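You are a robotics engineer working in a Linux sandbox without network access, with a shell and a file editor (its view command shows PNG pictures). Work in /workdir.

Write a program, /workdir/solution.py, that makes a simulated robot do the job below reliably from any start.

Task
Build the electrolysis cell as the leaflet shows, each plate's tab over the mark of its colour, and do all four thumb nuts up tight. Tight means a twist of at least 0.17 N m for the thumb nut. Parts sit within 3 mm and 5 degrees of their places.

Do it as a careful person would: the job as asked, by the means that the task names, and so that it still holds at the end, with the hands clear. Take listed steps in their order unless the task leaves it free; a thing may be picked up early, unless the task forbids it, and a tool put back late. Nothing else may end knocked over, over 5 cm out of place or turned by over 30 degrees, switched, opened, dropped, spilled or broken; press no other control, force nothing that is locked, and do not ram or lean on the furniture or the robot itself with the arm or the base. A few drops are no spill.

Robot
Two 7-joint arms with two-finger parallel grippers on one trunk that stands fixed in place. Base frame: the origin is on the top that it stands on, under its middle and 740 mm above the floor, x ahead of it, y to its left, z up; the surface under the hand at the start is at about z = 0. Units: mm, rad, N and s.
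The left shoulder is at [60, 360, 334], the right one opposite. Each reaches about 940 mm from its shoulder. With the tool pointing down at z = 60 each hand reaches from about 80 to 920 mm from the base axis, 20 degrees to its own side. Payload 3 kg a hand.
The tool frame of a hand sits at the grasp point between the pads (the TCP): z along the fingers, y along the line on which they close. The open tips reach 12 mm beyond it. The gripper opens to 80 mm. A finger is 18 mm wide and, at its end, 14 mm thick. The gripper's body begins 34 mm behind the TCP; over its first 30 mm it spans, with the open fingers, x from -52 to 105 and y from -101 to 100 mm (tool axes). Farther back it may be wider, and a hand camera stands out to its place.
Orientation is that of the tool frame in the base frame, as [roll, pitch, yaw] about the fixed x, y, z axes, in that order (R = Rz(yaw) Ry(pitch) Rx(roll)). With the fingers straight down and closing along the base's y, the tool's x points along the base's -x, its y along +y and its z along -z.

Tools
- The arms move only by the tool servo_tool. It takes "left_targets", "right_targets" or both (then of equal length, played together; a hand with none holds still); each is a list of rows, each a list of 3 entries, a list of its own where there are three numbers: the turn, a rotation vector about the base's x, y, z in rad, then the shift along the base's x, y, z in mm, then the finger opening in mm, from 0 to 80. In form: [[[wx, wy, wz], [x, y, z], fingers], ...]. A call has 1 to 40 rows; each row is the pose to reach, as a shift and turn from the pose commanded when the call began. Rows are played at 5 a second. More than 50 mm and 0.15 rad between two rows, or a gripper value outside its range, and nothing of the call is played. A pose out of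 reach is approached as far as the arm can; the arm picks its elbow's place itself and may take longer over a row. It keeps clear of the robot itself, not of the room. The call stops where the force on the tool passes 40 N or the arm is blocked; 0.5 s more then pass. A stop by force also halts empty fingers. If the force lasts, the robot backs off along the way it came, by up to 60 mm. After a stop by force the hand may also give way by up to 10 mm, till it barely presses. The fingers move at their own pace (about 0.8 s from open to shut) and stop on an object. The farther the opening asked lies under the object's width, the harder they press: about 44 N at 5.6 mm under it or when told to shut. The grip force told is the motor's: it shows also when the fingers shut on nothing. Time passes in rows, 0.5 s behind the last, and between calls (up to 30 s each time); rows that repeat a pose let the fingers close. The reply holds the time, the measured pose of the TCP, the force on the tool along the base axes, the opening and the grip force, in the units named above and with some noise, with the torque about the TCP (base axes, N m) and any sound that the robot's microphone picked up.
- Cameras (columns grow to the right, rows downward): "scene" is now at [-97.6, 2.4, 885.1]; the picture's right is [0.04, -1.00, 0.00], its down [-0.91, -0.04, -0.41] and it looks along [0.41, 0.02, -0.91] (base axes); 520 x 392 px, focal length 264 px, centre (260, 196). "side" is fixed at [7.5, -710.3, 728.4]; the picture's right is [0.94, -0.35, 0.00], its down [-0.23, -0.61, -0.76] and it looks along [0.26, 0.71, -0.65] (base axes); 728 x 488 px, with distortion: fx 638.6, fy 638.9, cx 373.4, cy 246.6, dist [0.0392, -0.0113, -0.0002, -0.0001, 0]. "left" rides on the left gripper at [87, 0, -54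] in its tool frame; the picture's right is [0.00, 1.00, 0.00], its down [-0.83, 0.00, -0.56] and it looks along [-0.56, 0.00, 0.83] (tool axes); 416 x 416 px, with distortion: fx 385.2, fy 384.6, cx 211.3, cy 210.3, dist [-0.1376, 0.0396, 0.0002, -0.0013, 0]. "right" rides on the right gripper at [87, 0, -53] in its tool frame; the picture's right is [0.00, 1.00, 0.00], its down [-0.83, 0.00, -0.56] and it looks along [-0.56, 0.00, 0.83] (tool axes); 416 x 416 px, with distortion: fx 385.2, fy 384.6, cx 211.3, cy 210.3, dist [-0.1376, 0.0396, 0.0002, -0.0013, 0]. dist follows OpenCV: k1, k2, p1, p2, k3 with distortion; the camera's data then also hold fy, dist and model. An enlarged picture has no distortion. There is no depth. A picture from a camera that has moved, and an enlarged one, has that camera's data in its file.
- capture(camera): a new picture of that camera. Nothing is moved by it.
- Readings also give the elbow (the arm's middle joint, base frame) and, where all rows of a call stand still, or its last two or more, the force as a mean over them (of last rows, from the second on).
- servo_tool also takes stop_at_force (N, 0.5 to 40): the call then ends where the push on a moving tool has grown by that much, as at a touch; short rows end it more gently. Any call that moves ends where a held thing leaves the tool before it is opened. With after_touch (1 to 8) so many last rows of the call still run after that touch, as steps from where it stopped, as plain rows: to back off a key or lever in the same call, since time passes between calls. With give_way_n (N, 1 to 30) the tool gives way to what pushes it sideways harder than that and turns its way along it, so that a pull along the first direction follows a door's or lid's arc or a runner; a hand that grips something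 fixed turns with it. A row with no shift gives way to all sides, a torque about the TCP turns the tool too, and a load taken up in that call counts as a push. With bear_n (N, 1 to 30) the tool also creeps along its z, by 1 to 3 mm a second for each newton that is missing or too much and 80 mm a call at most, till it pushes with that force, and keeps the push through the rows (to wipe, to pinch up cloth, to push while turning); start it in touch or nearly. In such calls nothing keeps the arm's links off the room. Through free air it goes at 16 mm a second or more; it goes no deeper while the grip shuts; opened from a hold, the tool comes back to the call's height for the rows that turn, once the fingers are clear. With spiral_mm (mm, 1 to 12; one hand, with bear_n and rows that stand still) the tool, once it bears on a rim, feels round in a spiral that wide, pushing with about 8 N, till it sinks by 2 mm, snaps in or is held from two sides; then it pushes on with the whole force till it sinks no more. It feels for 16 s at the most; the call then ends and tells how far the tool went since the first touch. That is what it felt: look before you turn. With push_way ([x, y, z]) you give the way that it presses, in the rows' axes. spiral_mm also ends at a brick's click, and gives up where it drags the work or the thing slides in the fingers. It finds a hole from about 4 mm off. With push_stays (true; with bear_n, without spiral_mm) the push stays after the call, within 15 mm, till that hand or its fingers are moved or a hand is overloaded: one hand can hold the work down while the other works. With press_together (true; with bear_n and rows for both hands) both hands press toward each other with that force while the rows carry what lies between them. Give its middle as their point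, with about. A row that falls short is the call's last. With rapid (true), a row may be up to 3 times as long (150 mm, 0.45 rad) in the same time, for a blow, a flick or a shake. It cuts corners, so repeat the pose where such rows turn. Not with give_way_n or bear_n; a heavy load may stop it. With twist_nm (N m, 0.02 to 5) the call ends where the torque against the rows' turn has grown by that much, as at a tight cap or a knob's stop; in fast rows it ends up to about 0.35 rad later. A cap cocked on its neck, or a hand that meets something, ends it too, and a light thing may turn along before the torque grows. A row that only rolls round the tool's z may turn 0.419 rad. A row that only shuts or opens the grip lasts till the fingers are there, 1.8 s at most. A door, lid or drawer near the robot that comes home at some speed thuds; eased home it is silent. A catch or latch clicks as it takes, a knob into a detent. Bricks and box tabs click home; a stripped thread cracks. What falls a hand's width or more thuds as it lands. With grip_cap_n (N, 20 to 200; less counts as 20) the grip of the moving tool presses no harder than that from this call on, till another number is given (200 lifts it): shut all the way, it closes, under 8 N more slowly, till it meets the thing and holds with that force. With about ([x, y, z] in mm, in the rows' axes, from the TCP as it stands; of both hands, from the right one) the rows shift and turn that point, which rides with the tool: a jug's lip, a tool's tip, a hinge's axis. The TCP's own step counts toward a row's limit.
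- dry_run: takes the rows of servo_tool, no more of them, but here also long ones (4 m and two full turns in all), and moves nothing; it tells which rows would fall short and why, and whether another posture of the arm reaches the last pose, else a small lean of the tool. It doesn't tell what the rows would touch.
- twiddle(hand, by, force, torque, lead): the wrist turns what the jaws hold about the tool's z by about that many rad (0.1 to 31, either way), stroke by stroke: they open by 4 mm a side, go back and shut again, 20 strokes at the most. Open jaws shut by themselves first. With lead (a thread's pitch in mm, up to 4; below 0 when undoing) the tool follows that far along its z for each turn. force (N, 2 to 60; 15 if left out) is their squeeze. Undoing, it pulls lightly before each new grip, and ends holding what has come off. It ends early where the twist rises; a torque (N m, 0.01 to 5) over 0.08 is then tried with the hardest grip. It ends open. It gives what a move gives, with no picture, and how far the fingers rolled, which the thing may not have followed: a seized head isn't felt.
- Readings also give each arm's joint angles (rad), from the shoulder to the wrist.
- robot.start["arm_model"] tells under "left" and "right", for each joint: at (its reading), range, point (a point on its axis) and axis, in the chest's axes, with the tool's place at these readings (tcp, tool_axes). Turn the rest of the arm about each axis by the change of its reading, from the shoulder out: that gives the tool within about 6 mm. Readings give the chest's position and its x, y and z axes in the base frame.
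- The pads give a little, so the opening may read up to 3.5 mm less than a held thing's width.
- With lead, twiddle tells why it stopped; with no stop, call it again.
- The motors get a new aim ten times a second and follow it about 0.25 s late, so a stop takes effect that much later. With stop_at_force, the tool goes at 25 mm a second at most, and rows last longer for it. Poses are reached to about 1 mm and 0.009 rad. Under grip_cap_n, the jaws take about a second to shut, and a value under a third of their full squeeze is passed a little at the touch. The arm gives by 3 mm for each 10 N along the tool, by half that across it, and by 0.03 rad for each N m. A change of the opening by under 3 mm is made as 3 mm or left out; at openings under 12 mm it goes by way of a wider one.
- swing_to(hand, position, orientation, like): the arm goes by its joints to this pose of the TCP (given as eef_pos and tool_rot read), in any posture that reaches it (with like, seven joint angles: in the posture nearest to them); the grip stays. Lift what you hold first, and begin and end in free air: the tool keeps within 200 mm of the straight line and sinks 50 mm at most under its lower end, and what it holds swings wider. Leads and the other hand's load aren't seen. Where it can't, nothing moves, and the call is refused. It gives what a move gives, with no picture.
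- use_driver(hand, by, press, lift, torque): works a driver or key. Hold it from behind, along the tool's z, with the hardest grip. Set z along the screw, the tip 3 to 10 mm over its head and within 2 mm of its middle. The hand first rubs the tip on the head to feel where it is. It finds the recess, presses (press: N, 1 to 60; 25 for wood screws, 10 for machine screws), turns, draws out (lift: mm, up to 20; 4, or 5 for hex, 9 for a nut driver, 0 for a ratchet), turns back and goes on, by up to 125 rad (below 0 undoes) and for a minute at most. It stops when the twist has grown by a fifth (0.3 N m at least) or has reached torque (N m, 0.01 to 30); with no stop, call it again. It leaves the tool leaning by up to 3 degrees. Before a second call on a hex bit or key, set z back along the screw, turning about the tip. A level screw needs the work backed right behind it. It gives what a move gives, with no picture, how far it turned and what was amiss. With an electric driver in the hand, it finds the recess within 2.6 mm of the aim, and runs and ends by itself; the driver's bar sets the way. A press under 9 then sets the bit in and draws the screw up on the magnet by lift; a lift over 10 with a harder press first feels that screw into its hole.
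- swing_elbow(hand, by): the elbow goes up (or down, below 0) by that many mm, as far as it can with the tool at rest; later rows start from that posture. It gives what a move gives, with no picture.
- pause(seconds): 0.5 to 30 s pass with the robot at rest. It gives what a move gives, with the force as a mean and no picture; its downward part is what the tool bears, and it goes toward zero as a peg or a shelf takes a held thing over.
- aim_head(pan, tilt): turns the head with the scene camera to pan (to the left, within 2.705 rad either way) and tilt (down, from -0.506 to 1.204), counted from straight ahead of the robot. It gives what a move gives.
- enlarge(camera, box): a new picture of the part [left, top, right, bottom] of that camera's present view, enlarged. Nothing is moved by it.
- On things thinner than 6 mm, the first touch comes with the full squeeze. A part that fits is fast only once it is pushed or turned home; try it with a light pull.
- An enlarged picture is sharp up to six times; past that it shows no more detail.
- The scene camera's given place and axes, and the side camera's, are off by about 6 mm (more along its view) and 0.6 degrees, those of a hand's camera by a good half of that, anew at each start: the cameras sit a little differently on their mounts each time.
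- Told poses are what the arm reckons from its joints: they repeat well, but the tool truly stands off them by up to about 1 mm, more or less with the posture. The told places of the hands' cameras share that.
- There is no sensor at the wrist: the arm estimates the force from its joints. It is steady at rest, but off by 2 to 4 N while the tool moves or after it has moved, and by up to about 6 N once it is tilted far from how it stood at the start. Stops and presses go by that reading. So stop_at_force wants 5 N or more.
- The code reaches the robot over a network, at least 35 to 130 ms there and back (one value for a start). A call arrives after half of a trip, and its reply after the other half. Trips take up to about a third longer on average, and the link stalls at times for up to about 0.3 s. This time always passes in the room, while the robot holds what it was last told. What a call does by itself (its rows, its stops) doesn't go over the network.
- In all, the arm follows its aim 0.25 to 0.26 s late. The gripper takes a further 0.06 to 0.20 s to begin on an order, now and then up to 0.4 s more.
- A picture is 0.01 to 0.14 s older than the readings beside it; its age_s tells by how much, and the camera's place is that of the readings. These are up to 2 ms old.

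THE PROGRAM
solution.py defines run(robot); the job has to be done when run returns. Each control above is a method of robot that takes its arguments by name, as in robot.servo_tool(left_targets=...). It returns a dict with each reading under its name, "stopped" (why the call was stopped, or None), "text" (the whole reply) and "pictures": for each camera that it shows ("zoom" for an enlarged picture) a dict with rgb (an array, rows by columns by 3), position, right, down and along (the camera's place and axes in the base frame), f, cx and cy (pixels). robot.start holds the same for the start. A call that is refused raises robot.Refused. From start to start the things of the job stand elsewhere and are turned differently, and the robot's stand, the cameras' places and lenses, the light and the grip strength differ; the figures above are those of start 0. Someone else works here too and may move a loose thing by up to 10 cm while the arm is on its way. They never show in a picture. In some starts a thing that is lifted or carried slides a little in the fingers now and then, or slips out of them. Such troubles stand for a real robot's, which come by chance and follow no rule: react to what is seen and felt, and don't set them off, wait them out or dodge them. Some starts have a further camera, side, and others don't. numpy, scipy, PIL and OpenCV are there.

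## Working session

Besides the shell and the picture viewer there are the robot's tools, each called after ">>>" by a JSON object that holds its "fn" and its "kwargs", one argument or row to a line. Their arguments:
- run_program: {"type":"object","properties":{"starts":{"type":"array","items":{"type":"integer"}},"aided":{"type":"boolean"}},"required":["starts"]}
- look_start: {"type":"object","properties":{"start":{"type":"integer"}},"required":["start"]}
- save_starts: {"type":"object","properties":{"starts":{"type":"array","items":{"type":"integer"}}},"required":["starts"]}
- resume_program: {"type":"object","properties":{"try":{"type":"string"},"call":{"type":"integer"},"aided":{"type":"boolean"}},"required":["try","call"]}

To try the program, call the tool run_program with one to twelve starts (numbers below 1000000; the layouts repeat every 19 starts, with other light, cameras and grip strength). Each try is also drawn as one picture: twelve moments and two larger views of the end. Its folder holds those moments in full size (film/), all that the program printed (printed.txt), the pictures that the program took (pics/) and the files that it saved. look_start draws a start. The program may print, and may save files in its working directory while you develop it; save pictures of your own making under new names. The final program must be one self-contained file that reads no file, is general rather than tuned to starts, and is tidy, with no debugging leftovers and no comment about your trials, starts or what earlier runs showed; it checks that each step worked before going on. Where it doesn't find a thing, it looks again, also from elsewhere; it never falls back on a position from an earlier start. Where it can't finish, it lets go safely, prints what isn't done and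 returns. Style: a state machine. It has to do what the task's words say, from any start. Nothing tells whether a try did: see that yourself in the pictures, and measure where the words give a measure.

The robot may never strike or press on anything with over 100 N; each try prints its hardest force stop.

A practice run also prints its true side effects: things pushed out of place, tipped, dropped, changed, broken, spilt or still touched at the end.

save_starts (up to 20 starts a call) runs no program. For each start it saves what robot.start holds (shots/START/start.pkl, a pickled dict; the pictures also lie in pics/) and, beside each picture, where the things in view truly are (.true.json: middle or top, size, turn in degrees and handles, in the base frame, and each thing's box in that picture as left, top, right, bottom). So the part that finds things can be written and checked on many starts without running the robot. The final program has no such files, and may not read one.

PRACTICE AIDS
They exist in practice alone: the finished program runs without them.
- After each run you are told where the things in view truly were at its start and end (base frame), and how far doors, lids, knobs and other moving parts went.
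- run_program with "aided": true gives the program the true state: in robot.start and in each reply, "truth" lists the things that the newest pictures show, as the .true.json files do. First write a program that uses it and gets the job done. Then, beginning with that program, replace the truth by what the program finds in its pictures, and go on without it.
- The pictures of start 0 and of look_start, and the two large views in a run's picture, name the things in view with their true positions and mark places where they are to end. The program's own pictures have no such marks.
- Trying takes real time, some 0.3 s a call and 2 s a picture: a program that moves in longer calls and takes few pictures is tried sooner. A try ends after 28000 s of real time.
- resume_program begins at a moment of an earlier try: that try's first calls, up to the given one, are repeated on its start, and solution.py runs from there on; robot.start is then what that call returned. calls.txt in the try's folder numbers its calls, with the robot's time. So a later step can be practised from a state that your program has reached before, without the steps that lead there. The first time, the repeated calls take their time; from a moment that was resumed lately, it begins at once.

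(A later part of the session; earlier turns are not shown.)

```bash
cd /workdir; cat dev/m6_world.py; cat dev/m3_shapes.py
```

```text
# ---------------------------------------------------------------- what is where

HEAD_TILT = 1.13
TABLE_AREA = ((370, 0), (350, 600))     # middle and reach
ROBOT_FEET = (((0, 0), 55), ((60, 360), 100), ((60, -360), 100))    # middles and radii
CALIBRATION_VIEWS = [flat(25, 0, 185, -1.2), flat(25, 0, 185, 1.2), flat(85, 15, 185, 0), flat(15, -15, 125, 0)]


class Eyes:
    """Takes views with the head's camera and with those of the hands."""

    def __init__(self, arms):
        self.arms = arms
        self.cameras = {name: Camera() for name in ("scene", *HANDS)}
        self.seats = {hand: inverse(arms.tool(hand)) @ told_pose(arms.reading["pictures"][hand]) for hand in HANDS}

    def look(self, hand):
        self.arms.call("pause", seconds=0.5)
        picture = self.arms.call("capture", camera=hand)["pictures"][hand]
        tool, gap = self.arms.tool(hand), self.arms.width(hand) / 2
        pad = gap + 1.5 if self.arms.squeezing(hand) else gap - 2
        fingers = [box((-12, 12), (side * pad, side * (gap + 32)), (-34, 14)).at(tool) for side in (-1, 1)]
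        return View(self.cameras[hand], [picture], fingers, told=tool @ self.seats[hand])

    def overview(self, pan):
        """The table and the leaflet from the head, pieced together from enlarged pictures."""
        self.arms.park()
        self.arms.call("aim_head", pan=pan, tilt=HEAD_TILT)
        whole = self.arms.call("capture", camera="scene")["pictures"]["scene"]
        tiles = []
        for xs, ys in itertools.product(((-20, 330), (330, 760)), ((-600, -200), (-200, 200), (200, 600))):
            top = LEAFLET_HEIGHT if xs[0] > 0 and sum(ys) == 0 else 0
            seen = carry(inverse(told_pose(whole)), box(xs, ys, (0, top)).corners())
            pixels = seen[:, :2] / seen[:, 2:] * whole["f"] + (whole["cx"], whole["cy"])
            frame = np.r_[np.maximum(pixels.min(0) - 2, 0), np.minimum(pixels.max(0) + 2, whole["rgb"].shape[1::-1])]
            tiles.append(self.arms.call("enlarge", camera="scene", box=[int(n) for n in frame])["pictures"]["zoom"])
        return View(self.cameras["scene"], tiles, focal=950)


@dataclass(eq=False)
class Thing:
    shape: Shape
    pose: np.ndarray = None     # None while it is not known
    seen_close: bool = False
    missed_grips: int = 0
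    leads: list = field(default_factory=list)   # where to search for it while it is missing

    @property
    def place(self):
        return self.pose[:3, 3]


class CellLost(Trouble):
    """A hand's camera does not show the cell where it was."""


def convincing(shape):
    """The least score with which a hand's view shows such a thing."""
    return 0.33 if shape is BLOCK else 0.42


def off_the_table(shape):
    """The shape as it looks before other things: the clear block shows its tint only against the table."""
    return shape.without_colours() if shape is BLOCK else shape


def sliding_along(eye, T, rise):
    """T raised by that much along the line of sight from the eye."""
    sight = eye - T[:3, 3]
    return moved(T, sight * rise / sight[2])


def standing(eye, T):
    """The pose T, seen from the eye, of a thing that stands on the table."""
    return flat(*sliding_along(eye, T, -T[2, 3])[:3, 3], yaw_of(T))


def bulk_of(things):
    return [solid for thing in things if thing.pose is not None for solid in thing.shape.bulk(thing.pose)]


def outside(points, circles):
    """Which points lie, seen from above, in none of the circles."""
    free = np.ones(np.shape(points)[:-1], bool)
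    for middle, radius in circles:
        free &= np.linalg.norm(points[..., :2] - middle[:2], axis=-1) > radius
    return free


def table_places(height, step):
    places = grid((*TABLE_AREA[0], height), TABLE_AREA[1], step)
    return places[outside(places, ROBOT_FEET)]


class World:
    """Where the things are, as far as the views have shown it."""

    def __init__(self, room):
        self.room = room
        self.leaflet, self.trays = Thing(LEAFLET), [Thing(SHEET_TRAY), Thing(BAR_TRAY)]
        self.loose = [Thing(step.shape) for step in assembly()]
        self.built = []     # with their poses in the cell's frame
        self.mirages = []   # things from the head's views that a closer look did not bear out

    def known(self, without=None):
        return [thing for thing in self.loose if thing.pose is not None and thing is not without]

    def unknown(self, shape):
        return [thing for thing in self.loose if thing.pose is None and thing.shape is shape]

    def forget(self, part):
        if not part.seen_close:
            self.mirages.append(replace(part))
        part.pose, part.seen_close, part.leads = None, False, [np.r_[part.place[:2], 10]]

    def built_things(self):
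        return [Thing(thing.shape, self.room.cell @ thing.pose) for thing in self.built]

    def on_cell(self, T):
        return math.dist(T[:2, 3], self.room.cell[:2, 3]) < 60 and T[2, 3] > STACK_FOOT

    def cell_boxes(self):
        """The cell as far as it is built, and the leaflet."""
        return (bulk_of([Thing(CELL, self.room.cell)] + self.built_things())
                + [solid.grown(3) for solid in bulk_of([self.leaflet])])

    def boxes(self, without=None):
        return self.cell_boxes() + bulk_of(self.trays + self.known(without))

    def cell_clutter(self):
        return Clutter(self.cell_boxes(), self.room.cell[:3, 3])

    # -- from the head

    def find_cell(self, view):
        """Finds the leaflet and the cell's base."""
        if self.leaflet.pose is None:
            T, score = search(LEAFLET, view, grid((520, 0, 0), (130, 250), 6), 2, 0.2)[0]
            if score < 0.4:
                raise Trouble("the leaflet is not to be seen")
            self.leaflet.pose = self.room.leaflet = standing(view.eye, T)
        shape = CELL.with_parts(self.built, (BAR, NUT))
        T, score = search(shape, view.without(bulk_of([self.leaflet])), table_places(0, 7), 3)[0]
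        if score < 0.3:
            raise Trouble("the cell's base is not to be seen")
        self.room.cell = standing(view.eye, T)

    def survey(self, view):
        """Finds the trays and parts whose places are not known."""
        view = view.without([solid.grown(3) for solid in bulk_of([self.leaflet] + self.built_things())])
        for tray in self.trays:
            if tray.pose is None:
                T, score = search(tray.shape, view, table_places(0, 7), 2, 0.2)[0]
                tray.pose = standing(view.eye, T) if score > 0.3 else None
        for shape in (GASKET, ANODE, MEMBRANE, CATHODE, BAR, NUT, BLOCK):
            missing = self.unknown(shape)
            if missing:
                taken = self.rivals(shape) + [thing for thing in self.mirages if thing.shape is shape]
                if shape is BLOCK:
                    taken += [Thing(CELL, self.room.cell)] + [t for t in self.known() if t.shape not in (BAR, NUT)]
                found = self.candidates(shape, view, table_places(12, 5 if shape in (BAR, NUT) else 7), len(missing), taken)
                for part, (T, score) in zip(missing, found):
                    if score > 0.3:
                        part.pose, part.leads = self.rested(part, T, view.eye, 25), []

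    def rivals(self, shape, without=None):
        """The other things of this shape that lie in plain sight."""
        built = self.built_things() if shape in (BAR, NUT) else []
        return [thing for thing in self.known(without) + built if thing.shape is shape]

    def masked(self, view, rivals):
        """The view, blind to the rivals and to the leaflet with its drawings."""
        return view.without([solid.grown(1) for solid in bulk_of(rivals + [self.leaflet])])

    @staticmethod
    def candidates(shape, view, places, count, taken):
        """The likeliest poses among the places for things of this shape, apart from the taken ones."""
        circles = [(thing.place, 18 if shape is NUT else 25) for thing in taken] + list(ROBOT_FEET)
        places = places[outside(places, circles) & view.shows(places)]
        found = search(shape, view, places, count + 2) if len(places) else []
        return [(T, score) for T, score in found if outside(T[:3, 3], circles)]

    def rested(self, part, T, eye, doubt):
        """The pose T, moved along the line of sight to where the part lies on something."""
        shape, T = part.shape, tidied(part.shape, T)
        if T[2, 2] > 0.9985:
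            T = flat(*T[:3, 3], yaw_of(T))
        floors = [thing.shape.boxes[0].at(thing.pose) for thing in self.trays + [Thing(CELL, self.room.cell)]
                  if thing.pose is not None]
        gaps = [Clutter(boxes, T[:3, 3]).leeway(shape.bulk(T)) for boxes in (floors, self.boxes(part))]
        gap = gaps[0] if gaps[0] < 0 else min(gaps, key=abs)
        return sliding_along(eye, T, -gap) if gap < doubt and (abs(gap) < doubt or gaps[0] < 0) else T

    # -- from a hand

    def hunt(self, part, view, point):
        """Looks around the point, also on the cell, for a part whose place is not known."""
        shape, rivals = part.shape, self.rivals(part.shape)
        levels = [grid((*point[:2], 10), 150, 5)]
        if math.dist(point[:2], self.room.cell[:2, 3]) < 150:
            levels += [grid(self.room.cell[:3, 3] + (0, 0, height), 70, 4) for height in (35, 55, 75)]
        masked = self.masked(view, rivals)
        found = [entry for places in levels for entry in self.candidates(shape, masked, places, 1, rivals)]
        T, score = max(found, key=lambda entry: entry[1], default=(None, 0))
        if score >= convincing(shape):
            part.pose, part.seen_close, part.leads = self.rested(part, T, view.eye, 6), True, []

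    def sight(self, part, view, reach, spread, heights=None):
        """Looks for the part within reach of where it is thought to be; tells whether it is there."""
        rivals = [thing for thing in self.rivals(part.shape, part) if math.dist(thing.place, part.place) > 20]
        T, score = locate(part.shape, [self.masked(view, rivals) if reach > 30 else view], part.pose, reach, spread, heights)
        if score < convincing(part.shape) or any(math.dist(thing.place, T[:3, 3]) < 10 for thing in rivals):
            return False
        part.pose, part.seen_close = self.rested(part, T, view.eye, 3.5), True
        return True

    def sight_around(self, part, view):
        """Looks for the part at its place and then around it, and takes in its neighbours as well."""
        if not (self.sight(part, view, 24, 0.35) or self.sight(part, view, 120, math.pi, (5, 20))):
            return False
        for thing in self.known(part):
            if math.dist(thing.place, part.place) < 130 and view.shows(thing.place[None])[0] and not thing.seen_close:
                self.sight(thing, view, 15, 0.2)
        for fixture in self.trays + [self.leaflet]:
            if fixture.pose is not None and min(off_slab(part.place, b.pose, b.half) for b in bulk_of([fixture])) < 70:
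                self.refit_fixture(fixture, view)
        part.pose = self.rested(part, part.pose, view.eye, 3.5)
        return True

    def refit_fixture(self, fixture, view):
        steps = (0,) if fixture.seen_close else (-6, -3, 0, 3, 6)
        starts = [fixture.pose @ pose((x, y, 0)) for x in steps for y in steps]
        T, score = best_fit(fixture.shape, starts, [view], (4, 4, 0.1, 0.001, 0.001, 0.01), 3, bulk_of(self.known()))
        if score > 0.4:
            fixture.pose, fixture.seen_close = T, True
            self.room.leaflet = self.leaflet.pose

    def sight_cell(self, view, blocks=()):
        """Measures the cell's pose; blocks hide parts of it. The bars have play, so they only guide the fit."""
        whole = CELL.with_parts(self.built, (BAR, NUT))
        outline, before = whole.without_colours(), self.room.cell
        starts = [before @ pose((x, y, 0)) for x in (-4, 0, 4) for y in (-4, 0, 4)]
        T, score = best_fit(outline, starts, [view], LEVEL, 3, blocks)
        if score < (0.33 if apart(T, before)[0] < 1.5 else 0.45):
            rough, _ = locate(whole, [view.without(blocks[:1])], before, 110, 0.8)
            T, score = fit(outline, standing(view.eye, rough), [view], LEVEL, 3, blocks)
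            if score < 0.5:
                raise CellLost("the cell is not where it was")
        exact = CELL.with_parts(self.built, (NUT,)).without_colours()
        T, _ = fit(exact, T, [view], (0.7, 0.7, 0.1, 0.001, 0.001, 0.015), 1.0, blocks)
        self.room.cell = flat(*T[:2, 3], 0, yaw_of(T))

    def sight_on_guides(self, shape, seat, view):
        """The pose of a part that is on the pins or rods over this seat, or None if none shows there."""
        starts = [self.room.cell @ seat @ pose((0, 0, z)) for z in (0, 3, 6, 10, 15, 22)]
        slack = (0.3, 0.3, 5, 0.02, 0.02, 0.02) if shape is NUT else (0.7, 0.7, 5, 0.1, 0.1, 0.02)
        T, score = best_fit(off_the_table(shape), starts, [view], slack, 2.5)
        return T if score > 0.48 else None


# ---------------------------------------------------------------- what the things look like

PLAIN, RED, YELLOW, BLUE, DARK, TINT = range(6)


@dataclass
class Box:
    pose: np.ndarray
    half: np.ndarray

    def at(self, T):
        return Box(T @ self.pose, self.half)

    def grown(self, margin):
        return Box(self.pose, self.half + margin)

    def corners(self):
        return carry(self.pose, np.array(list(itertools.product((-1, 1), repeat=3))) * self.half)

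    def wires(self):
        """Points along the twelve edges."""
        lines = []
        for axis, a, b in itertools.product(range(3), (-1, 1), (-1, 1)):
            steps = np.linspace(-1, 1, 2 + int(self.half[axis] / 1.5))
            lines.append(np.roll(np.c_[steps, a + 0 * steps, b + 0 * steps], axis, 1))
        return carry(self.pose, np.concatenate(lines) * self.half)


def box(x, y, z):
    """The box over these three ranges."""
    ranges = np.array([x, y, z], float)
    return Box(pose(ranges.mean(1)), abs(ranges[:, 1] - ranges[:, 0]) / 2)


def crossings(starts, ways, solid):
    """Where lines enter and leave a box, in units of their ways."""
    starts = (starts - solid.pose[:3, 3]) @ solid.pose[:3, :3]
    ways = ways @ solid.pose[:3, :3] + 1e-9
    a, b = (-solid.half - starts) / ways, (solid.half - starts) / ways
    return np.minimum(a, b).max(-1), np.maximum(a, b).min(-1)


def hidden(eye, points, boxes):
    """Which points lie behind one of the boxes."""
    behind = np.zeros(len(points), bool)
    for solid in boxes:
        enter, leave = crossings(eye, points - eye, solid)
        behind |= (enter < leave) & (enter < 1) & (leave > 0)
    return behind


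@dataclass
class Hold:
    """A portion of a part that the fingers can close on along its y."""
    solid: Box
    bite: float                 # how far the fingertips reach past its top
    offsets: tuple = (0,)       # the places along its x
    cost: float = 0.0


ALONG_THE_SIDES = (0, -8, 8, -17, 17, -27, 27)


class Shape:
    """A thing's edges, colours, bulk and holds in its own frame."""

    def __init__(self, name, turns=2, squeeze=30, fixture=False):
        self.name, self.turns, self.squeeze, self.fixture = name, turns, squeeze, fixture
        self.holds = []
        self.boxes, self.covers = [], []    # its bulk, and what of it hides its own edges
        self.rims = np.zeros((0, 7))    # x, y, lowest z, highest z, outward x, outward y, colour
        self.posts = np.zeros((0, 8))   # a point on a cylinder's axis, the axis, radius, colour
        self.spots = np.zeros((0, 4))   # a point and its colour; a negative one is absent there

    def rim(self, xy, outward, z, colour):
        count = len(xy)
        rows = np.c_[xy, np.tile(z, (count, 1)), np.broadcast_to(outward, (count, 2)), np.full(count, colour)]
        self.rims = np.r_[self.rims, rows]

    def spot(self, xs, ys, z, colour):
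        self.spots = np.r_[self.spots, [(x, y, z, colour) for x in xs for y in ys]]

    def slab(self, x, y, z, colour=PLAIN, spacing=4.5, solid=True):
        corners = np.array([(x[0], y[0]), (x[1], y[0]), (x[1], y[1]), (x[0], y[1])], float)
        for a, b in zip(corners, np.roll(corners, -1, 0)):
            length = np.linalg.norm(b - a)
            along = (b - a) / length
            steps = np.linspace(2, length - 2, max(1, round(length / spacing)))
            self.rim(a + steps[:, None] * along, (along[1], -along[0]), z, colour)
        if solid:
            self.boxes.append(box(x, y, z))

    def circle(self, x, y, radius, z, colour=PLAIN, count=12, hole=True):
        angles = np.arange(count) * math.tau / count
        ring = np.c_[np.cos(angles), np.sin(angles)]
        self.rim((x, y) + radius * ring, -ring if hole else ring, z, colour)

    def ring_of_spots(self, radius, z, colour, count=8):
        for angle in np.arange(count) * math.tau / count:
            self.spot([radius * math.cos(angle)], [radius * math.sin(angle)], z, colour)

    def post(self, a, b, radius, count, colour=PLAIN):
        axis = np.subtract(b, a) / math.dist(a, b)
        self.posts = np.r_[self.posts, [(*p, *axis, radius, colour) for p in np.linspace(a, b, count)]]

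    def with_parts(self, things, outlined):
        """This shape with things that lie level on it; only those of the outlined shapes add their edges."""
        whole = copy.deepcopy(self)
        for part, seat in ((thing.shape, thing.pose) for thing in things):
            whole.covers += [solid.grown(-0.5) for solid in part.bulk(seat)]
            if part in outlined:
                R, shift, rims, posts = seat[:3, :3], seat[:3, 3], part.rims, part.posts
                whole.rims = np.r_[whole.rims, np.c_[rims[:, :2] @ R[:2, :2].T + shift[:2], rims[:, 2:4] + shift[2],
                                                     rims[:, 4:6] @ R[:2, :2].T, rims[:, 6]]]
                whole.posts = np.r_[whole.posts, np.c_[carry(seat, posts[:, :3]), posts[:, 3:6] @ R.T, posts[:, 6:]]]
        return whole

    def without_colours(self):
        plain = copy.copy(self)
        plain.spots = np.zeros((0, 4))
        return plain

    @property
    def half(self):
        """The half sizes of its main body."""
        return abs(self.boxes[0].corners()).max(0)

    def bulk(self, T):
        return [solid.at(T) for solid in self.boxes]

    def edges(self, eye):
        """The edges that show from the eye: points, tangents, outward ways, colours and weights."""
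        rims, posts = self.rims, self.posts
        near, far = (rims[:, 3], rims[:, 2]) if eye[2] > 0 else (rims[:, 2], rims[:, 3])
        sight = eye - np.c_[rims[:, :2], near]
        facing = (sight[:, :2] * rims[:, 4:6]).sum(1)
        crease = facing * abs(near - far) > 0.007 * (sight ** 2).sum(1)
        outward = np.c_[rims[:, 4:6], 0 * near]
        tangent = np.cross((0, 0, 1), outward)
        side = np.cross(posts[:, 3:6], eye - posts[:, :3])
        side /= np.linalg.norm(side, axis=1, keepdims=True)
        groups = [(np.c_[rims[:, :2], np.where(facing > 0, far, near)], tangent, outward, rims[:, 6], 1 + 0 * near),
                  (np.c_[rims[:, :2], near][crease], tangent[crease], outward[crease],
                   np.full(crease.sum(), PLAIN), np.full(crease.sum(), 0.4))]
        groups += [(posts[:, :3] + s * posts[:, 6:7] * side, posts[:, 3:6], s * side, posts[:, 7], np.ones(len(posts)))
                   for s in (-1, 1)]
        columns = [np.concatenate(column) for column in zip(*groups)]
        shown = ~hidden(eye, columns[0], self.covers)
        return [column[shown] for column in columns]


PIN_X, ROD_X, ROD_Y = 37.0, 26.0, 40.0
PLATE_TOP, STACK_FOOT, PIN_TOP, ROD_TOP, NUT_SEAT = 12.0, 30.0, 60.0, 80.0, 79.5
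RODS = [(ROD_X, ROD_Y), (-ROD_X, -ROD_Y), (ROD_X, -ROD_Y), (-ROD_X, ROD_Y)]
SLOTS = [(-95, -65), (0, -75), (95, -75), (-95, 75), (0, 75)]


def sheet_shape(name, thickness, colour=PLAIN, tab=None):
    shape, z = Shape(name, 1 if tab else 2, squeeze=20), (-thickness / 2, thickness / 2)
    shape.slab((-46, 46), (-28, 28), z, colour)
    shape.holds.append(Hold(shape.boxes[0], 10, ALONG_THE_SIDES))
    for x in (-PIN_X, PIN_X):
        shape.circle(x, 0, 3.6, (z[1], z[1]), count=8)
    if colour != PLAIN:
        shape.spot((-40, -27, 27, 40), (-22, -10, 10, 22), z[1], colour)
        shape.spot((-13, 0, 13), (-23.5, 23.5), z[1], colour)
    if tab:
        shape.slab((46, 70), (-8, 8), z, tab, spacing=3)
        shape.spot((50, 54, 58, 62, 66), (-4, 0, 4), z[1], tab)
        shape.spot((38, 50, 58, 66, 77), (-15, 15), z[1], -tab)
        shape.spot((-20, 0, 20, 40, 77), (0,), z[1], -tab)
        shape.ring_of_spots(12, z[1], -YELLOW)
    return shape


def gasket_shape():
    shape = sheet_shape("gasket", 3, RED)
    shape.circle(0, 0, 19, (-1.5, 1.5), RED, count=28)
    shape.ring_of_spots(12, 1.5, -RED)
    shape.spot((-54, 54), (-20, 0, 20), 1.5, -RED)
    shape.spot((-30, 0, 30), (-35, 35), 1.5, -RED)
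    wall = box((-9, 9), (17, 46), (-1.5, 1.5))      # between its window and its end
    shape.holds += [Hold(wall.at(flat(0, 0, 0, s * math.pi / 2)), 6.5, cost=1.5) for s in (-1, 1)]
    return shape


def membrane_shape():
    shape = sheet_shape("membrane frame", 4)
    shape.circle(0, 0, 19, (1.2, 1.2), YELLOW, count=28, hole=False)
    for radius, colour in ((7, YELLOW), (15, YELLOW), (24, -YELLOW)):
        shape.ring_of_spots(radius, 2, colour)
    return shape


def block_shape():
    shape = Shape("top block")
    shape.slab((-46, 46), (-28, 28), (-9, 9))
    shape.holds.append(Hold(shape.boxes[0], 16, ALONG_THE_SIDES))
    for s in (-1, 1):
        shape.circle(s * PIN_X, 0, 3.6, (9, 9), count=8)
        shape.post((s * 52, s * 17, 0), (s * 59, s * 17, 0), 3.0, 4)
        shape.boxes.append(box((s * 46, s * 61), (s * 13, s * 21), (-4, 4)))
    shape.spot((-40, -20, 0, 20, 40), (-21, 0, 21), 9, TINT)
    shape.spot((-40, -20, 0, 20, 40), (-37, 37), 0, -TINT)
    shape.spot((-55, 55), (-17, 0, 17), 0, -TINT)
    return shape


def bar_shape():
    shape = Shape("clamp bar")
    shape.slab((-50, 50), (-8, 8), (-4, 4), BLUE, spacing=3.5)
    faces = box((-50, 50), (-4, 4), (-8, 8)).at(pose(turn=(math.pi / 2, 0, 0)))
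    shape.holds += [Hold(shape.boxes[0], 7, ALONG_THE_SIDES), Hold(faces, 5, cost=1.0)]
    for x in (-ROD_Y, ROD_Y):
        shape.circle(x, 0, 3.6, (4, 4), count=8)
    shape.spot((-46, -32, -20, -7, 7, 20, 32, 46), (-4.5, 4.5), 4, BLUE)
    shape.spot((-42, -21, 0, 21, 42), (-17, 17), 0, -BLUE)
    shape.spot((-59, 59), (-3, 3), 0, -BLUE)
    return shape


def nut_shape():
    """A knurled wheel on a collar."""
    shape = Shape("thumb nut", turns=0)
    shape.circle(0, 0, 11.9, (-2.5, 7.5), YELLOW, count=32, hole=False)
    shape.circle(0, 0, 6.5, (-7.5, -7.5), YELLOW, count=12, hole=False)
    shape.circle(0, 0, 3.2, (7.5, 7.5), count=12)
    shape.post((0, 0, -1), (0, 0, 6), 12.1, 3, YELLOW)
    shape.post((0, 0, -6), (0, 0, -4), 6.5, 2, YELLOW)
    shape.ring_of_spots(7.5, 5, YELLOW)
    shape.ring_of_spots(19, 2, -YELLOW)
    for yaw in np.arange(4) * math.pi / 4:
        shape.boxes += [box((-r, r), (-0.41 * r, 0.41 * r), z).at(flat(0, 0, 0, yaw))
                        for r, z in ((11, (-2.5, 7.5)), (6, (-7.5, -2.5)))]
    shape.covers = [solid.grown(-0.4) for solid in shape.boxes[::2]]
    across = box((-5, 5), (-12, 12), (-2.5, 7.5))
    shape.holds = [Hold(across.at(flat(0, 0, 0, n * math.pi / 12)), 12.5) for n in range(12)]
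    return shape


def cell_shape():
    shape = Shape("cell base", turns=1, fixture=True)
    shape.slab((-79.3, 79.3), (-59.3, 59.3), (0, PLATE_TOP), spacing=12)
    for x, colour in (((53.15, 76.85), BLUE), ((-76.85, -53.15), RED)):
        shape.slab(x, (-12.85, 36.85), (12.2, 12.2), colour, spacing=2.5, solid=False)
        shape.spot(np.linspace(*x, 5)[1:-1], (-8, 0, 8, 16), 12.2, colour)
        shape.spot(np.linspace(*x, 5)[1:-1], (-21, 45), 12.2, -colour)
    shape.covers = [box((-46, 46), (-28, 28), (PLATE_TOP, STACK_FOOT))]
    shape.boxes += shape.covers
    for s in (-1, 1):
        shape.boxes.append(box((s * 46, s * 61), (s * 13, s * 21), (17, 25)))
        shape.boxes.append(box((s * PIN_X - 2.5, s * PIN_X + 2.5), (-2.5, 2.5), (STACK_FOOT, PIN_TOP)))
    for x, y in RODS:
        shape.post((x, y, 20), (x, y, 68), 2.9, 8)
        shape.post((x, y, 73.5), (x, y, 78.5), 2.9, 4)
        shape.circle(x, y, 2.4, (ROD_TOP, ROD_TOP), count=10, hole=False)
        shape.boxes.append(box((x - 2.7, x + 2.7), (y - 2.7, y + 2.7), (PLATE_TOP, ROD_TOP)))
    return shape


def tray_shape(name, half_x, half_y):
    shape = Shape(name, turns=1, fixture=True)
    shape.slab((-half_x, half_x), (-half_y, half_y), (0, 4), spacing=8)
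    for inset, colour in ((8, TINT), (-10, -TINT)):
        x, y = half_x - inset, half_y - inset
        shape.spot(np.linspace(-x, x, 7), (-y, y), 4, colour)
        shape.spot((-x, x), np.linspace(-y, y, 7), 4, colour)
    return shape


def sheet_tray_shape():
    shape = tray_shape("sheet tray", 135, 135)
    for (x, y), side in itertools.product(SLOTS, (-27.5, 27.5)):
        shape.slab((x - 20, x + 20), (y + side - 3, y + side + 3), (4, 18), spacing=8)
    return shape


def bar_tray_shape():
    shape = tray_shape("bar tray", 80, 110)
    for x in (-52, -8):
        shape.slab((x - 3, x + 3), (-60, 60), (4, 14), spacing=8)
    shape.boxes += [box((53.5, 58.5), (y - 2.5, y + 2.5), (4, 16)) for y in (-75, -25, 25, 75)]
    return shape


def leaflet_shape():
    """The leaning board: its frame lies on the middle of its foot, with x toward the wall."""
    shape = Shape("leaflet", turns=1, fixture=True)
    side, slope = LEAFLET_WIDTH / 2, math.atan2(LEAFLET_HEIGHT, LEAFLET_DEPTH)
    shape.post((0, 5 - side, 2), (0, side - 5, 2), 0, 30)
    for y in (-side, side):
        shape.post((4, y, 7), (LEAFLET_DEPTH - 4, y, LEAFLET_HEIGHT - 3), 0, 20)
    board = box((0, math.hypot(LEAFLET_DEPTH, LEAFLET_HEIGHT)), (-side, side), (-2, 2))
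    shape.boxes = [board.at(pose(turn=(0, -slope, 0)))]
    return shape


GASKET, MEMBRANE, BLOCK, BAR, NUT = gasket_shape(), membrane_shape(), block_shape(), bar_shape(), nut_shape()
ANODE, CATHODE = sheet_shape("anode plate", 3, DARK, RED), sheet_shape("cathode plate", 3, tab=BLUE)
CELL, SHEET_TRAY, BAR_TRAY, LEAFLET = cell_shape(), sheet_tray_shape(), bar_tray_shape(), leaflet_shape()
```

```bash
cd /workdir; cat dev/m4_sight.py; cat dev/sm.py dev/lib.py dev/sv.py; ls runs | tail -30
```

```text
# ---------------------------------------------------------------- seeing

WAYS = 8
UNKNOWN = 0.4
FREE = (50, 50, 20, 0.6, 0.6, 0.6)
STANDING = (50, 50, 4, 0.004, 0.004, 0.6)
LEVEL = (50, 50, 0.1, 0.001, 0.001, 0.6)


def ramp(value, low, high):
    return np.clip((value - low) / (high - low), 0, 1)


def colours(rgb):
    """How well each pixel fits each colour, in the order PLAIN, RED, YELLOW, BLUE, DARK, TINT."""
    light = np.log(np.maximum(rgb, 0) + 10)
    a, b = light[..., 0] - light[..., 1], light[..., 1] - light[..., 2]
    return np.stack([0 * a, ramp(a - 0.4 * np.maximum(b, 0), 0.2, 0.5), ramp(b - abs(a), 0.06, 0.26),
                     ramp(-a - b, 0.4, 0.8), ramp(-light.max(-1), -4.4, -3.95), ramp(-a - b, -0.01, 0.11)], -1)


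class Camera:
    """What is learnt about a camera: how it sits on its mount, and how it shows the table's grey."""

    def __init__(self):
        self.mount, self.grey = np.eye(4), None


def told_pose(picture):
    T = pose(picture["position"])
    T[:3, :3] = Rotation.from_matrix(np.array([picture[axis] for axis in ("right", "down", "along")]).T).as_matrix()
    return T


class View:
    """Pictures from one place, joined into one without distortion or colour cast."""

    def __init__(self, camera, pictures, blocks=(), focal=None, told=None):
        first = pictures[0]
        self.camera, self.blocks, self.focal = camera, list(blocks), focal or first["f"]
        self.told = told_pose(first) if told is None else told
        spans = [(np.array([(0, 0), p["rgb"].shape[1::-1]]) - (p["cx"], p["cy"])) * self.focal / p["f"] for p in pictures]
        margin = 10 if "dist" in first else 0
        self.centre = margin - np.min(spans, (0, 1)) - 0.5
        size = tuple(int(n) for n in np.max(spans, (0, 1)) + self.centre + margin + 1)
        wanted = np.array([[self.focal, 0, self.centre[0]], [0, self.focal, self.centre[1]], [0, 0, 1]])
        total, weights = 0, 0
        for p in pictures:
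            lens = np.array([[p["f"], 0, p["cx"] - 0.5], [0, p.get("fy", p["f"]), p["cy"] - 0.5], [0, 0, 1]])
            u, v = cv2.initUndistortRectifyMap(lens, np.array(p.get("dist", np.zeros(5)), float), None, wanted,
                                               size, cv2.CV_32FC1)
            rows, columns = p["rgb"].shape[:2]
            weight = np.clip(np.minimum.reduce([u, v, columns - 1 - u, rows - 1 - v]), 0, 40)[..., None]
            total += weight * cv2.remap(p["rgb"].astype(np.float32), u, v, cv2.INTER_CUBIC, None, cv2.BORDER_REPLICATE)
            weights += weight
        self.known = np.pad(weights[1:-1, 1:-1, 0] > 1.5, 1)
        rgb = cv2.GaussianBlur(total / np.maximum(weights, 1e-3), (0, 0), 0.6)
        if camera.grey is None:
            pixels = rgb[::3, ::3][self.known[::3, ::3]]
            camera.grey = np.median(pixels[pixels.sum(1) > np.percentile(pixels.sum(1), 40)], 0)
        self.rgb = rgb * np.float32(160 / camera.grey)
        self.grain = 0.8 + float(np.median(np.linalg.norm(self.rgb[2::3, ::3] - self.rgb[:-2:3, ::3], axis=2)))
        self.layers = {}

    @property
    def pose(self):
        return self.told @ self.camera.mount

    @property
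    def eye(self):
        return self.pose[:3, 3]

    def without(self, blocks):
        """The same view, blind where these boxes are."""
        view = copy.copy(self)
        view.blocks, view.layers = self.blocks + list(blocks), {}
        return view

    def project(self, points):
        T = self.pose
        seen = (points - T[:3, 3]) @ T[:3, :3]
        return seen[..., :2] / np.maximum(seen[..., 2:], 1.0) * self.focal + self.centre

    def shows(self, points, blocks=()):
        column, row = np.round(self.project(points)).astype(int).T
        rows, columns = self.known.shape
        inside = self.known[np.clip(row, 0, rows - 1), np.clip(column, 0, columns - 1)]
        return inside & ~hidden(self.eye, points, self.blocks + list(blocks))

    def maps(self, shrink):
        """The picture, shrunk, as layers: edges by their way, then colours, then their absence."""
        if shrink not in self.layers:
            rows, columns = np.array(self.known.shape) // shrink
            small, known = (cv2.resize(np.float32(image[:rows * shrink, :columns * shrink]), (columns, rows),
                                       interpolation=cv2.INTER_AREA) for image in (self.rgb, self.known))
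            light = np.log(np.maximum(small, 0) + 25)
            dx, dy = cv2.Sobel(light, -1, 1, 0, scale=0.125), cv2.Sobel(light, -1, 0, 1, scale=0.125)
            straight, slanted = (cv2.GaussianBlur(t.sum(2), (0, 0), 0.7) for t in (dx * dx - dy * dy, 2 * dx * dy))
            layers = []
            for angle in np.arange(WAYS) * math.tau / WAYS:
                edge = np.sqrt(np.maximum(0, straight * math.cos(angle) + slanted * math.sin(angle) -
                                          0.5 * np.hypot(straight, slanted)))
                layers.append(edge / (edge + 0.015))
            tints = list(np.moveaxis(colours(small), -1, 0))
            layers = np.array(layers + tints + [1 - tint for tint in tints], np.float32)
            pixels = (np.stack(np.meshgrid(range(columns), range(rows)), -1) + 0.5) * shrink - 0.5
            far = carry(self.pose, 2000 * np.dstack([(pixels - self.centre) / self.focal, np.ones((rows, columns))]))
            blind = (known < 1) | hidden(self.eye, far.reshape(-1, 3), self.blocks).reshape(rows, columns)
            blind[[0, -1]] = blind[:, [0, -1]] = True
            layers[:, cv2.dilate(np.uint8(blind), None) > 0] = UNKNOWN
            self.layers[shrink] = layers
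        return self.layers[shrink]


def grid(centre, reach, step):
    """Points on a level grid around the centre."""
    reach = np.broadcast_to(reach, 2)
    x, y = np.meshgrid(*(np.arange(-(r // step), r // step + 1) * step for r in reach))
    return np.c_[x.ravel(), y.ravel(), np.zeros(x.size)] + centre


def scan(shape, view, turned, places, cell=2.5):
    """How well the shape, turned like this, fits the view at each of the places."""
    middle = places.mean(0)
    shrink = max(1, round(cell * view.focal / np.linalg.norm(middle - view.eye)))
    layers = view.maps(shrink)
    R, camera = turned[:3, :3], view.pose
    points, tangents, _, _, weights = shape.edges((view.eye - middle) @ R)
    picked = np.flatnonzero(weights == 1)
    picked = picked[::max(1, len(picked) // 40)]
    points, tangents = points[picked] @ R.T, tangents[picked] @ R.T
    along = view.project(middle + points + tangents) - view.project(middle + points)
    layer = np.round(np.arctan2(along[:, 0], -along[:, 1]) * WAYS / math.pi).astype(int) % WAYS
    colour = shape.spots[:, 3].astype(int)
    layer = np.r_[layer, WAYS + np.where(colour > 0, colour, TINT + 1 - colour)]
    shares = np.r_[np.full(len(points), 1 / len(points)), np.full(len(colour), 1 / max(1, len(colour)))]
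    offsets = np.float32(np.r_[points, shape.spots[:, :3] @ R.T] @ camera[:3, :3])
    origins = np.float32((places - camera[:3, 3]) @ camera[:3, :3])
    scale = np.float32(view.focal / shrink) / np.maximum(origins[:, None, 2] + offsets[:, 2], 1)
    column, row = (np.clip((origins[:, None, k] + offsets[:, k]) * scale + float(view.centre[k] + 0.5) / shrink,
                           0, layers.shape[2 - k] - 1).astype(np.int32) for k in (0, 1))
    return layers[layer, row, column] @ np.float32(shares / shares.sum())


def match(shape, T, view, reach, blocks=()):
    """Finds the shape's edges within reach pixels: points, their normals, offsets, weights, qualities."""
    points, tangents, outward, colour, weights = shape.edges(carry(inverse(T), view.eye))
    shown = view.shows(carry(T, points), blocks)
    if not shown.any():
        return np.zeros((0, 3)), np.zeros((0, 2)), np.zeros(0), np.zeros(0), np.zeros(0)
    points, tangents, outward, colour, weights = (a[shown] for a in (points, tangents, outward, colour, weights))
    at = view.project(carry(T, points))
    along = view.project(carry(T, points + tangents)) - at
    length = np.linalg.norm(along, axis=1, keepdims=True) + 1e-9
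    normal = along[:, ::-1] * (1, -1) / length
    normal *= np.where(((view.project(carry(T, points + outward)) - at) * normal).sum(1) < 0, -1, 1)[:, None]
    steps = np.arange(-2 * math.ceil(reach) - 5, 2 * math.ceil(reach) + 6) / 2
    profile = 0
    for k in (-1, -0.5, 0, 0.5, 1):
        line = at + k * along * np.clip(1.0, 1.2 / length, 3 / length)
        samples = np.float32(line[:, None] + steps[:, None] * normal[:, None])
        profile += cv2.remap(view.rgb, samples[..., 0], samples[..., 1], cv2.INTER_LINEAR) / 5
    step = np.linalg.norm(profile[:, 2:] - profile[:, :-2], axis=2)
    before, here, after = step[:, 3:-5], step[:, 4:-4], step[:, 5:-3]
    tint = np.take_along_axis(colours(profile), colour.astype(int)[:, None, None], 2)[..., 0]
    gate = np.where(colour[:, None] == PLAIN, 1, 0.3 + 0.7 * ramp(tint[:, :-10] - tint[:, 10:], 0, 0.5))
    quality = ((here >= before) & (here > after)) * gate * here ** 2 / (here ** 2 + view.grain ** 2)
    steps = steps[5:-5]
    best = (quality * here ** 0.3 * np.exp(-0.7 * (steps / reach) ** 2)).argmax(1)
    before, here, after, quality = (a[np.arange(len(best)), best] for a in (before, here, after, quality))
    offset = steps[best] + np.clip(0.25 * (before - after) / np.minimum(before - 2 * here + after, -1e-6), -0.5, 0.5)
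    return points, normal, offset, weights, quality


def twist_between(A, B):
    step = inverse(A) @ B
    return np.r_[step[:3, 3], turn_of(step)]


def fit(shape, start, views, slack=FREE, reach=6.0, blocks=(), calibrate=False):
    """The pose near start that lays the shape's edges on those in the views, and how well it does.

    slack: how far it may stray from start, along and about its own axes. With calibrate, the
    camera's place on its mount is fitted too.
    """
    T, camera = start.copy(), views[0].camera
    stiffness = 1 / np.r_[slack, (4, 4, 4, 0.015, 0.015, 0.015)] ** 2
    count = 12 if calibrate else 6
    for share in (1, 0.8, 0.55, 0.35, 0.2, 0.1, 0, 0):
        rows, misses, trusts, spreads = [], [], [], []
        for view in views:
            pixels = max(1.5, share * reach * view.focal / np.linalg.norm(view.eye - T[:3, 3]))
            points, normal, offset, weights, quality = match(shape, T, view, pixels, blocks)
            relative = inverse(view.pose) @ T
            seen = carry(relative, points)
            pull = np.c_[normal, -(normal * seen[:, :2]).sum(1) / seen[:, 2]] * view.focal / seen[:, 2:]
            own = pull @ relative[:3, :3]
            rows.append(np.c_[own, np.cross(points, own), -pull, -np.cross(seen, pull)][:, :count])
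            misses.append(offset)
            trusts.append(weights * quality)
            spreads.append(np.full(len(offset), 0.35 * pixels))
        rows, misses, trusts, spreads = (np.concatenate(a) for a in (rows, misses, trusts, spreads))
        strayed = np.r_[twist_between(start, T), twist_between(np.eye(4), camera.mount)]
        change = np.zeros(count)
        for _ in range(4):
            weighted = rows.T * trusts / (spreads ** 2 + (misses - rows @ change) ** 2) / 3
            change = np.linalg.solve(weighted @ rows + np.diag(stiffness[:count]),
                                     weighted @ misses - (stiffness * strayed)[:count])
        T = T @ pose(change[:3], change[3:6])
        if calibrate:
            camera.mount = camera.mount @ pose(change[6:9], change[9:])
    return T, agreement(shape, T, views, blocks)


def agreement(shape, T, views, blocks=()):
    """From 0 to 1: how well the views bear out the shape's edges and colours at this pose."""
    edges, spots = np.array([0.0, 12.0]), np.array([1.0, 3.0])
    for view in views:
        _, _, offset, weights, quality = match(shape, T, view, 2.0, blocks)
        edges += (weights * quality / (1 + offset ** 4)).sum(), weights.sum()
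        points = carry(T, shape.spots[:, :3])
        shown = view.shows(points, blocks)
        column, row = np.round(view.project(points[shown])).astype(int).T
        colour = shape.spots[shown, 3].astype(int)
        tint = colours(view.rgb[row, column])[np.arange(len(colour)), abs(colour)]
        spots += np.where(colour > 0, tint, 1 - tint).sum(), len(colour)
    return edges[0] / edges[1] * (ramp(spots[0] / spots[1], 0.2, 0.8) if len(shape.spots) else 1)


def attitudes(shape):
    """The ways in which a thing may lie: flat first, then leaning."""
    if shape is NUT:
        turns = [(lean, 0, 0) for lean in (0.35, 0.84, math.pi / 2, math.pi)]
    elif shape is BAR:
        turns = [(0, 0.2, 0), (0, -0.2, 0), (0.6, 0, 0), (-0.6, 0, 0), (math.pi / 2, 0, 0)]
    elif shape.fixture:
        turns = []
    else:
        turns = [(0.42, 0, 0), (-0.42, 0, 0), (0, 0.3, 0), (0, -0.3, 0)]
    return [pose()] + [pose(turn=turn) for turn in turns]


def yaws_of(shape, around, spread, step):
    if not shape.turns:
        return np.array([around])
    count = int(min(spread, math.pi / shape.turns) / step)
    return around + np.arange(-count, count + 1) * step


def locate(shape, views, guess, reach, spread, heights=None):
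    """The best pose within reach of the guess, turned from it by no more than spread, and its score."""
    places = np.concatenate([grid((*guess[:2, 3], z), reach, 3.0 if reach < 40 else 4.0)
                             for z in heights or [guess[2, 3]]])
    slack = STANDING if shape.fixture else FREE
    fits = []
    for lean in attitudes(shape):
        yaws = yaws_of(shape, yaw_of(guess), spread, 0.03 if shape.fixture else 0.1)
        if shape is NUT and tilt_of(lean) > 0.1:
            yaws = np.arange(12) * math.tau / 12
        turns = [flat(0, 0, 0, yaw) @ lean for yaw in yaws]
        scores = np.array([sum(scan(shape, view, turned, places) for view in views) for turned in turns])
        turn, place = np.unravel_index(scores.argmax(), scores.shape)
        fits.append(fit(shape, moved(turns[turn], places[place]), views, slack))
    T, _ = max(fits, key=lambda found: found[1] - 0.02 * (1 - found[0][2, 2]) - 0.03 * tilt_of(found[0]))
    return fit(shape, T, views, slack, reach=2.0)


def search(shape, view, places, count, spread=math.pi):
    """Poses and scores of the likeliest things of this shape among the places, the best first."""
    yaws = yaws_of(shape, 0.0, spread, 0.2 if spread > 1 else 0.04)
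    strips = np.array_split(places, 1 + len(places) // 2500)
    scores = np.array([np.concatenate([scan(shape, view, flat(0, 0, 0, yaw), strip, 3.5) for strip in strips])
                       for yaw in yaws])
    best, found = scores.max(0), []
    for _ in range(count):
        place = best.argmax()
        found.append(locate(shape, [view], flat(*places[place], yaws[scores[:, place].argmax()]), 12, min(0.3, spread / 4)))
        best[np.linalg.norm(places - places[place], axis=1) < 22] = 0
    found.sort(key=lambda entry: -entry[1])
    return [entry for n, entry in enumerate(found) if all(apart(entry[0], T)[0] > 12 for T, _ in found[:n])]


def best_fit(shape, starts, views, slack, reach, blocks=()):
    """The best of the fits from several starting poses."""
    T, _ = max((fit(shape, start, views, slack, reach, blocks) for start in starts), key=lambda found: found[1])
    return fit(shape, T, views, slack, 1.0, blocks)
import sys,glob,re
for r in sys.argv[1:]:
  for f in sorted(glob.glob(f'/workdir/runs/{r}*/log.txt')):
    out=[];step=None
    for n,l in enumerate(open(f),1):
        if l.startswith('TROUBLE'): out.append(f'\n   !{n}:'+l[8:].strip()[:90])
        elif l.startswith(('DRAG','SET_DOWN','SURVEY','SEARCH','GIVE_UP','REVISIT')): out.append(f'{l.split()[0].lower()}@{n}')
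        elif l.startswith('END'): out.append('\n   '+' '.join(l.split()[:2]))
        elif 'Traceback' in l or 'NOROUTE' in l or 'REFUSED' in l or 'passed its limit' in l: out.append(f'\n   ?{n}:'+l.strip()[:150])
    print(f.split('/')[3],' '.join(out))
import sys,glob,pickle; sys.path.insert(0,'/workdir/dev')
from load import *
from mont import mont
for _f in ('m0_head','m1_body','m2_arms','m3_shapes','m4_sight','m5_plan','m6_world','m7_job'):
    exec(compile(open(f'/workdir/dev/{_f}.py').read(),_f,'exec'))
np.set_printoptions(precision=2,suppress=True,linewidth=200)
NAMES={'cell gasket':GASKET,'anode plate':ANODE,'cathode plate':CATHODE,'membrane frame':MEMBRANE,'top cell block':BLOCK,'clamp bar':BAR,'thumb nut':NUT,'cell base':CELL}
SH={s.name:s for s in (GASKET,ANODE,CATHODE,MEMBRANE,BLOCK,BAR,NUT,CELL,SHEET_TRAY,BAR_TRAY,LEAFLET)}
def tpose(t):
    T=flat(*t['centre'],math.radians(t['yaw'])); n=t['name']
    if 'anode' in n: T=T@flat(12,0,0,math.pi)
    if 'cathode' in n: T=T@flat(-12,0,0,0)
    if 'bar' in n: T=T@flat(0,0,0,math.pi/2)
    if 'base' in n: T[2,3]=0
    if n=='leaflet': T=T@flat(0,-96.5,-133,math.pi/2)
    return T
def fingers_at(tool,w): return [box((-12,12),(s*(w/2-2),s*(w/2+32)),(-34,14)).at(tool) for s in(-1,1)]
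def draw(v,items,k=2,blocks=()):
    im=cv2.resize(np.uint8(np.clip(v.rgb[:,:,::-1],0,255)),None,fx=k,fy=k,interpolation=cv2.INTER_CUBIC)
    for sh,T in items:
        if T is None: continue
        p,n,o,w,q=match(sh,T,v,2.0,blocks)
        for u,g in zip(v.project(carry(T,p)),q/(1+o**4)):
            cv2.circle(im,tuple(int(x) for x in np.round(((u+.5)*k-.5)*8)),9,(0,255,0) if g>.4 else (255,0,255),-1,cv2.LINE_AA,3)
    return im
_C={}
def views(run):
    if run not in _C: _C.clear(); _C[run]=pickle.load(open(glob.glob(f'/workdir/runs/*{run}/views.pkl')[0],'rb'))
    return _C[run]
def view(run,i):
    d=views(run)[i]; v=View.__new__(View); v.camera=Camera(); v.camera.mount=d['mount']
    v.rgb=np.float32(d['rgb']); v.told,v.focal,v.centre,v.grain,v.layers=d['told'],d['focal'],d['centre'],d['grain'],{}
    v.known=np.unpackbits(d['known'])[:v.rgb.shape[0]*v.rgb.shape[1]].reshape(v.rgb.shape[:2])>0
    v.blocks=fingers_at(d['tool'],d['width']); v.d=d
    return v
# sv.py run:look[:what] ...   what: p part, c cell, f fixtures, h held, l loose
from lib import *
ims=[];lab=[]
cols=int(sys.argv[1]); W=int(sys.argv[2])
for a in sys.argv[3:]:
    r,i,*w=a.split(':'); w=''.join(w); v=view(r,int(i)); d=v.d; it=[]
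    if 'p' in w and d['part']: it.append((SH[d['part'][0]],d['part'][1]))
    if 'h' in w and d['held'] is not None: it.append((SH[d['part'][0]],d['tool']@d['held']))
    if 'c' in w: it.append((CELL,d['cell']))
    if 'f' in w: it+=[(SH[n],T) for n,T in d['fixtures']]
    if 'l' in w: it+=[(SH[n],T) for n,T in d['loose']]
    ims.append(draw(v,it)); lab.append(a+' '+d['state'])
mont(ims,cols,W,'/workdir/v/a.png',lab)
016_start16
016_start5
016_start6
016_start7
016_start8
016_start9
017_start3
018_start3
019_start6
019_start9
020_start12
020_start14
020_start16
020_start4
020_start6
020_start9
021_start4
022_start4
023_start15
023_start3
023_start4
023_start6
024_start6
025_start0
025_start13
025_start15
025_start17
025_start18
025_start4
026_start4
```

```bash
cd /workdir; ls runs/026*; grep -E "^(A|B|C|T) " runs/026*/log.txt | head -90
```

```text
calls.txt
film
film.png
log.txt
pics
printed.txt
solution.py
T 127.0
A 0.23 23.1 (0.02, 23.1) 114.0
A 0.46 23.1 (0.03, 23.1) 101.0
A 0.69 23.1 (0.05, 23.1) 88.0
A 0.92 23.1 (0.12, 23.1) 75.0
A 1.15 23.1 (0.15, 23.1) 65.0
A 1.38 23.1 (-0.05, 22.4) 65.0
A 1.61 22.4 (0.05, 21.4) 61.0
A 1.84 21.4 (0.15, 21.4) 48.0
A 2.07 21.4 (0.13, 21.4) 35.0
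A 2.3 21.4 (0.15, 21.4) 22.0
A 2.53 21.4 (0.14, 21.4) 9.0
A 2.76 21.4 (0.21, 21.4) -3.0
A 2.99 21.4 (0.21, 21.4) -15.0
A 3.22 21.4 (0.08, 22.8) -16.0
A 3.45 22.8 (0.03, 22.8) -16.0
A 3.68 22.8 (-0.07, 21.8) -16.0
B 0.06 22.4 (0.1, 22.8)
B 0.12 22.8 (0.1, 23.1)
B 0.18 22.8 (0.09, 23.1)
B 0.24 23.1 (0.23, 23.1)
B 0.3 23.1 (0.15, 23.1)
B 0.36 22.8 (0.12, 22.8)
B 0.42 22.8 (0.0, 22.4)
B 0.48 22.4 (-0.13, 22.1)
B 0.54 22.1 (-0.09, 21.8)
B 0.6 21.8 (-0.01, 21.8)
B 0.66 21.8 (0.19, 21.8)
B 0.72 21.8 (0.13, 22.1)
B 0.78 22.1 (0.24, 22.4)
B 0.84 22.4 (0.12, 22.4)
T -18.0
T 97.0
C 0.15 turned 0.05 True 23.1 (0.01, 23.1) 95.0
C 0.15 turned 0.32 True 23.1 (-0.04, 23.1) 76.0
C 0.15 turned 0.03 True 23.1 (-0.01, 23.1) 74.0
C 0.15 turned 0.03 True 23.1 (-0.03, 22.8) 68.0
C 0.15 turned 0.02 True 22.8 (0.07, 22.4) 62.0
C 0.15 turned 0.01 True 22.4 (0.05, 22.1) 58.0
C 0.15 turned 0.02 True 22.1 (0.08, 21.8) 54.0
C 0.15 turned 0.01 True 21.8 (0.04, 21.8) 51.0
C 0.15 turned 0.01 True 21.8 (-0.08, 21.8) 50.0
C 0.15 turned 0.01 True 21.8 (0.05, 21.8) 49.0
C 0.15 turned 0.01 True 21.8 (0.08, 21.8) 49.0
T 84.0
C 0.2 turned 0.00 True 22.1 (0.12, 22.1) 84.0
C 0.2 turned 0.02 True 22.1 (0.11, 22.1) 84.0
C 0.2 turned 0.00 True 22.1 (0.13, 22.1) 84.0
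C 0.2 turned 0.01 True 22.1 (0.08, 22.1) 83.0
C 0.2 turned 0.01 True 22.1 (0.05, 22.1) 83.0
C 0.2 turned 0.01 True 22.1 (0.15, 22.1) 83.0
C 0.2 turned 0.01 True 22.1 (0.04, 22.1) 83.0
C 0.2 turned 0.01 True 22.1 (0.1, 22.1) 83.0
C 0.2 turned 0.00 True 22.1 (0.13, 22.1) 82.0
C 0.2 turned 0.01 True 22.1 (0.14, 22.1) 82.0
C 0.2 turned -0.00 True 22.1 (0.15, 22.1) 82.0
T 84.0
C 0.25 turned 0.90 False 22.1 (0.13, 21.8) 30.0
C 0.25 turned 0.08 True 21.8 (-0.01, 21.8) 23.0
C 0.25 turned 0.17 True 21.8 (-0.05, 21.8) 13.0
C 0.25 turned 0.02 True 21.8 (-0.08, 21.8) 12.0
C 0.25 turned 0.02 True 21.8 (-0.05, 21.8) 11.0
C 0.25 turned 0.03 True 21.8 (-0.05, 21.8) 10.0
C 0.25 turned 0.01 True 21.8 (0.01, 21.8) 9.0
C 0.25 turned 0.02 True 21.8 (-0.09, 21.8) 8.0
C 0.25 turned 0.03 True 21.8 (-0.02, 21.8) 7.0
C 0.25 turned 0.03 True 21.8 (-0.01, 21.8) 6.0
C 0.25 turned 0.05 True 21.8 (-0.08, 21.8) 3.0
```

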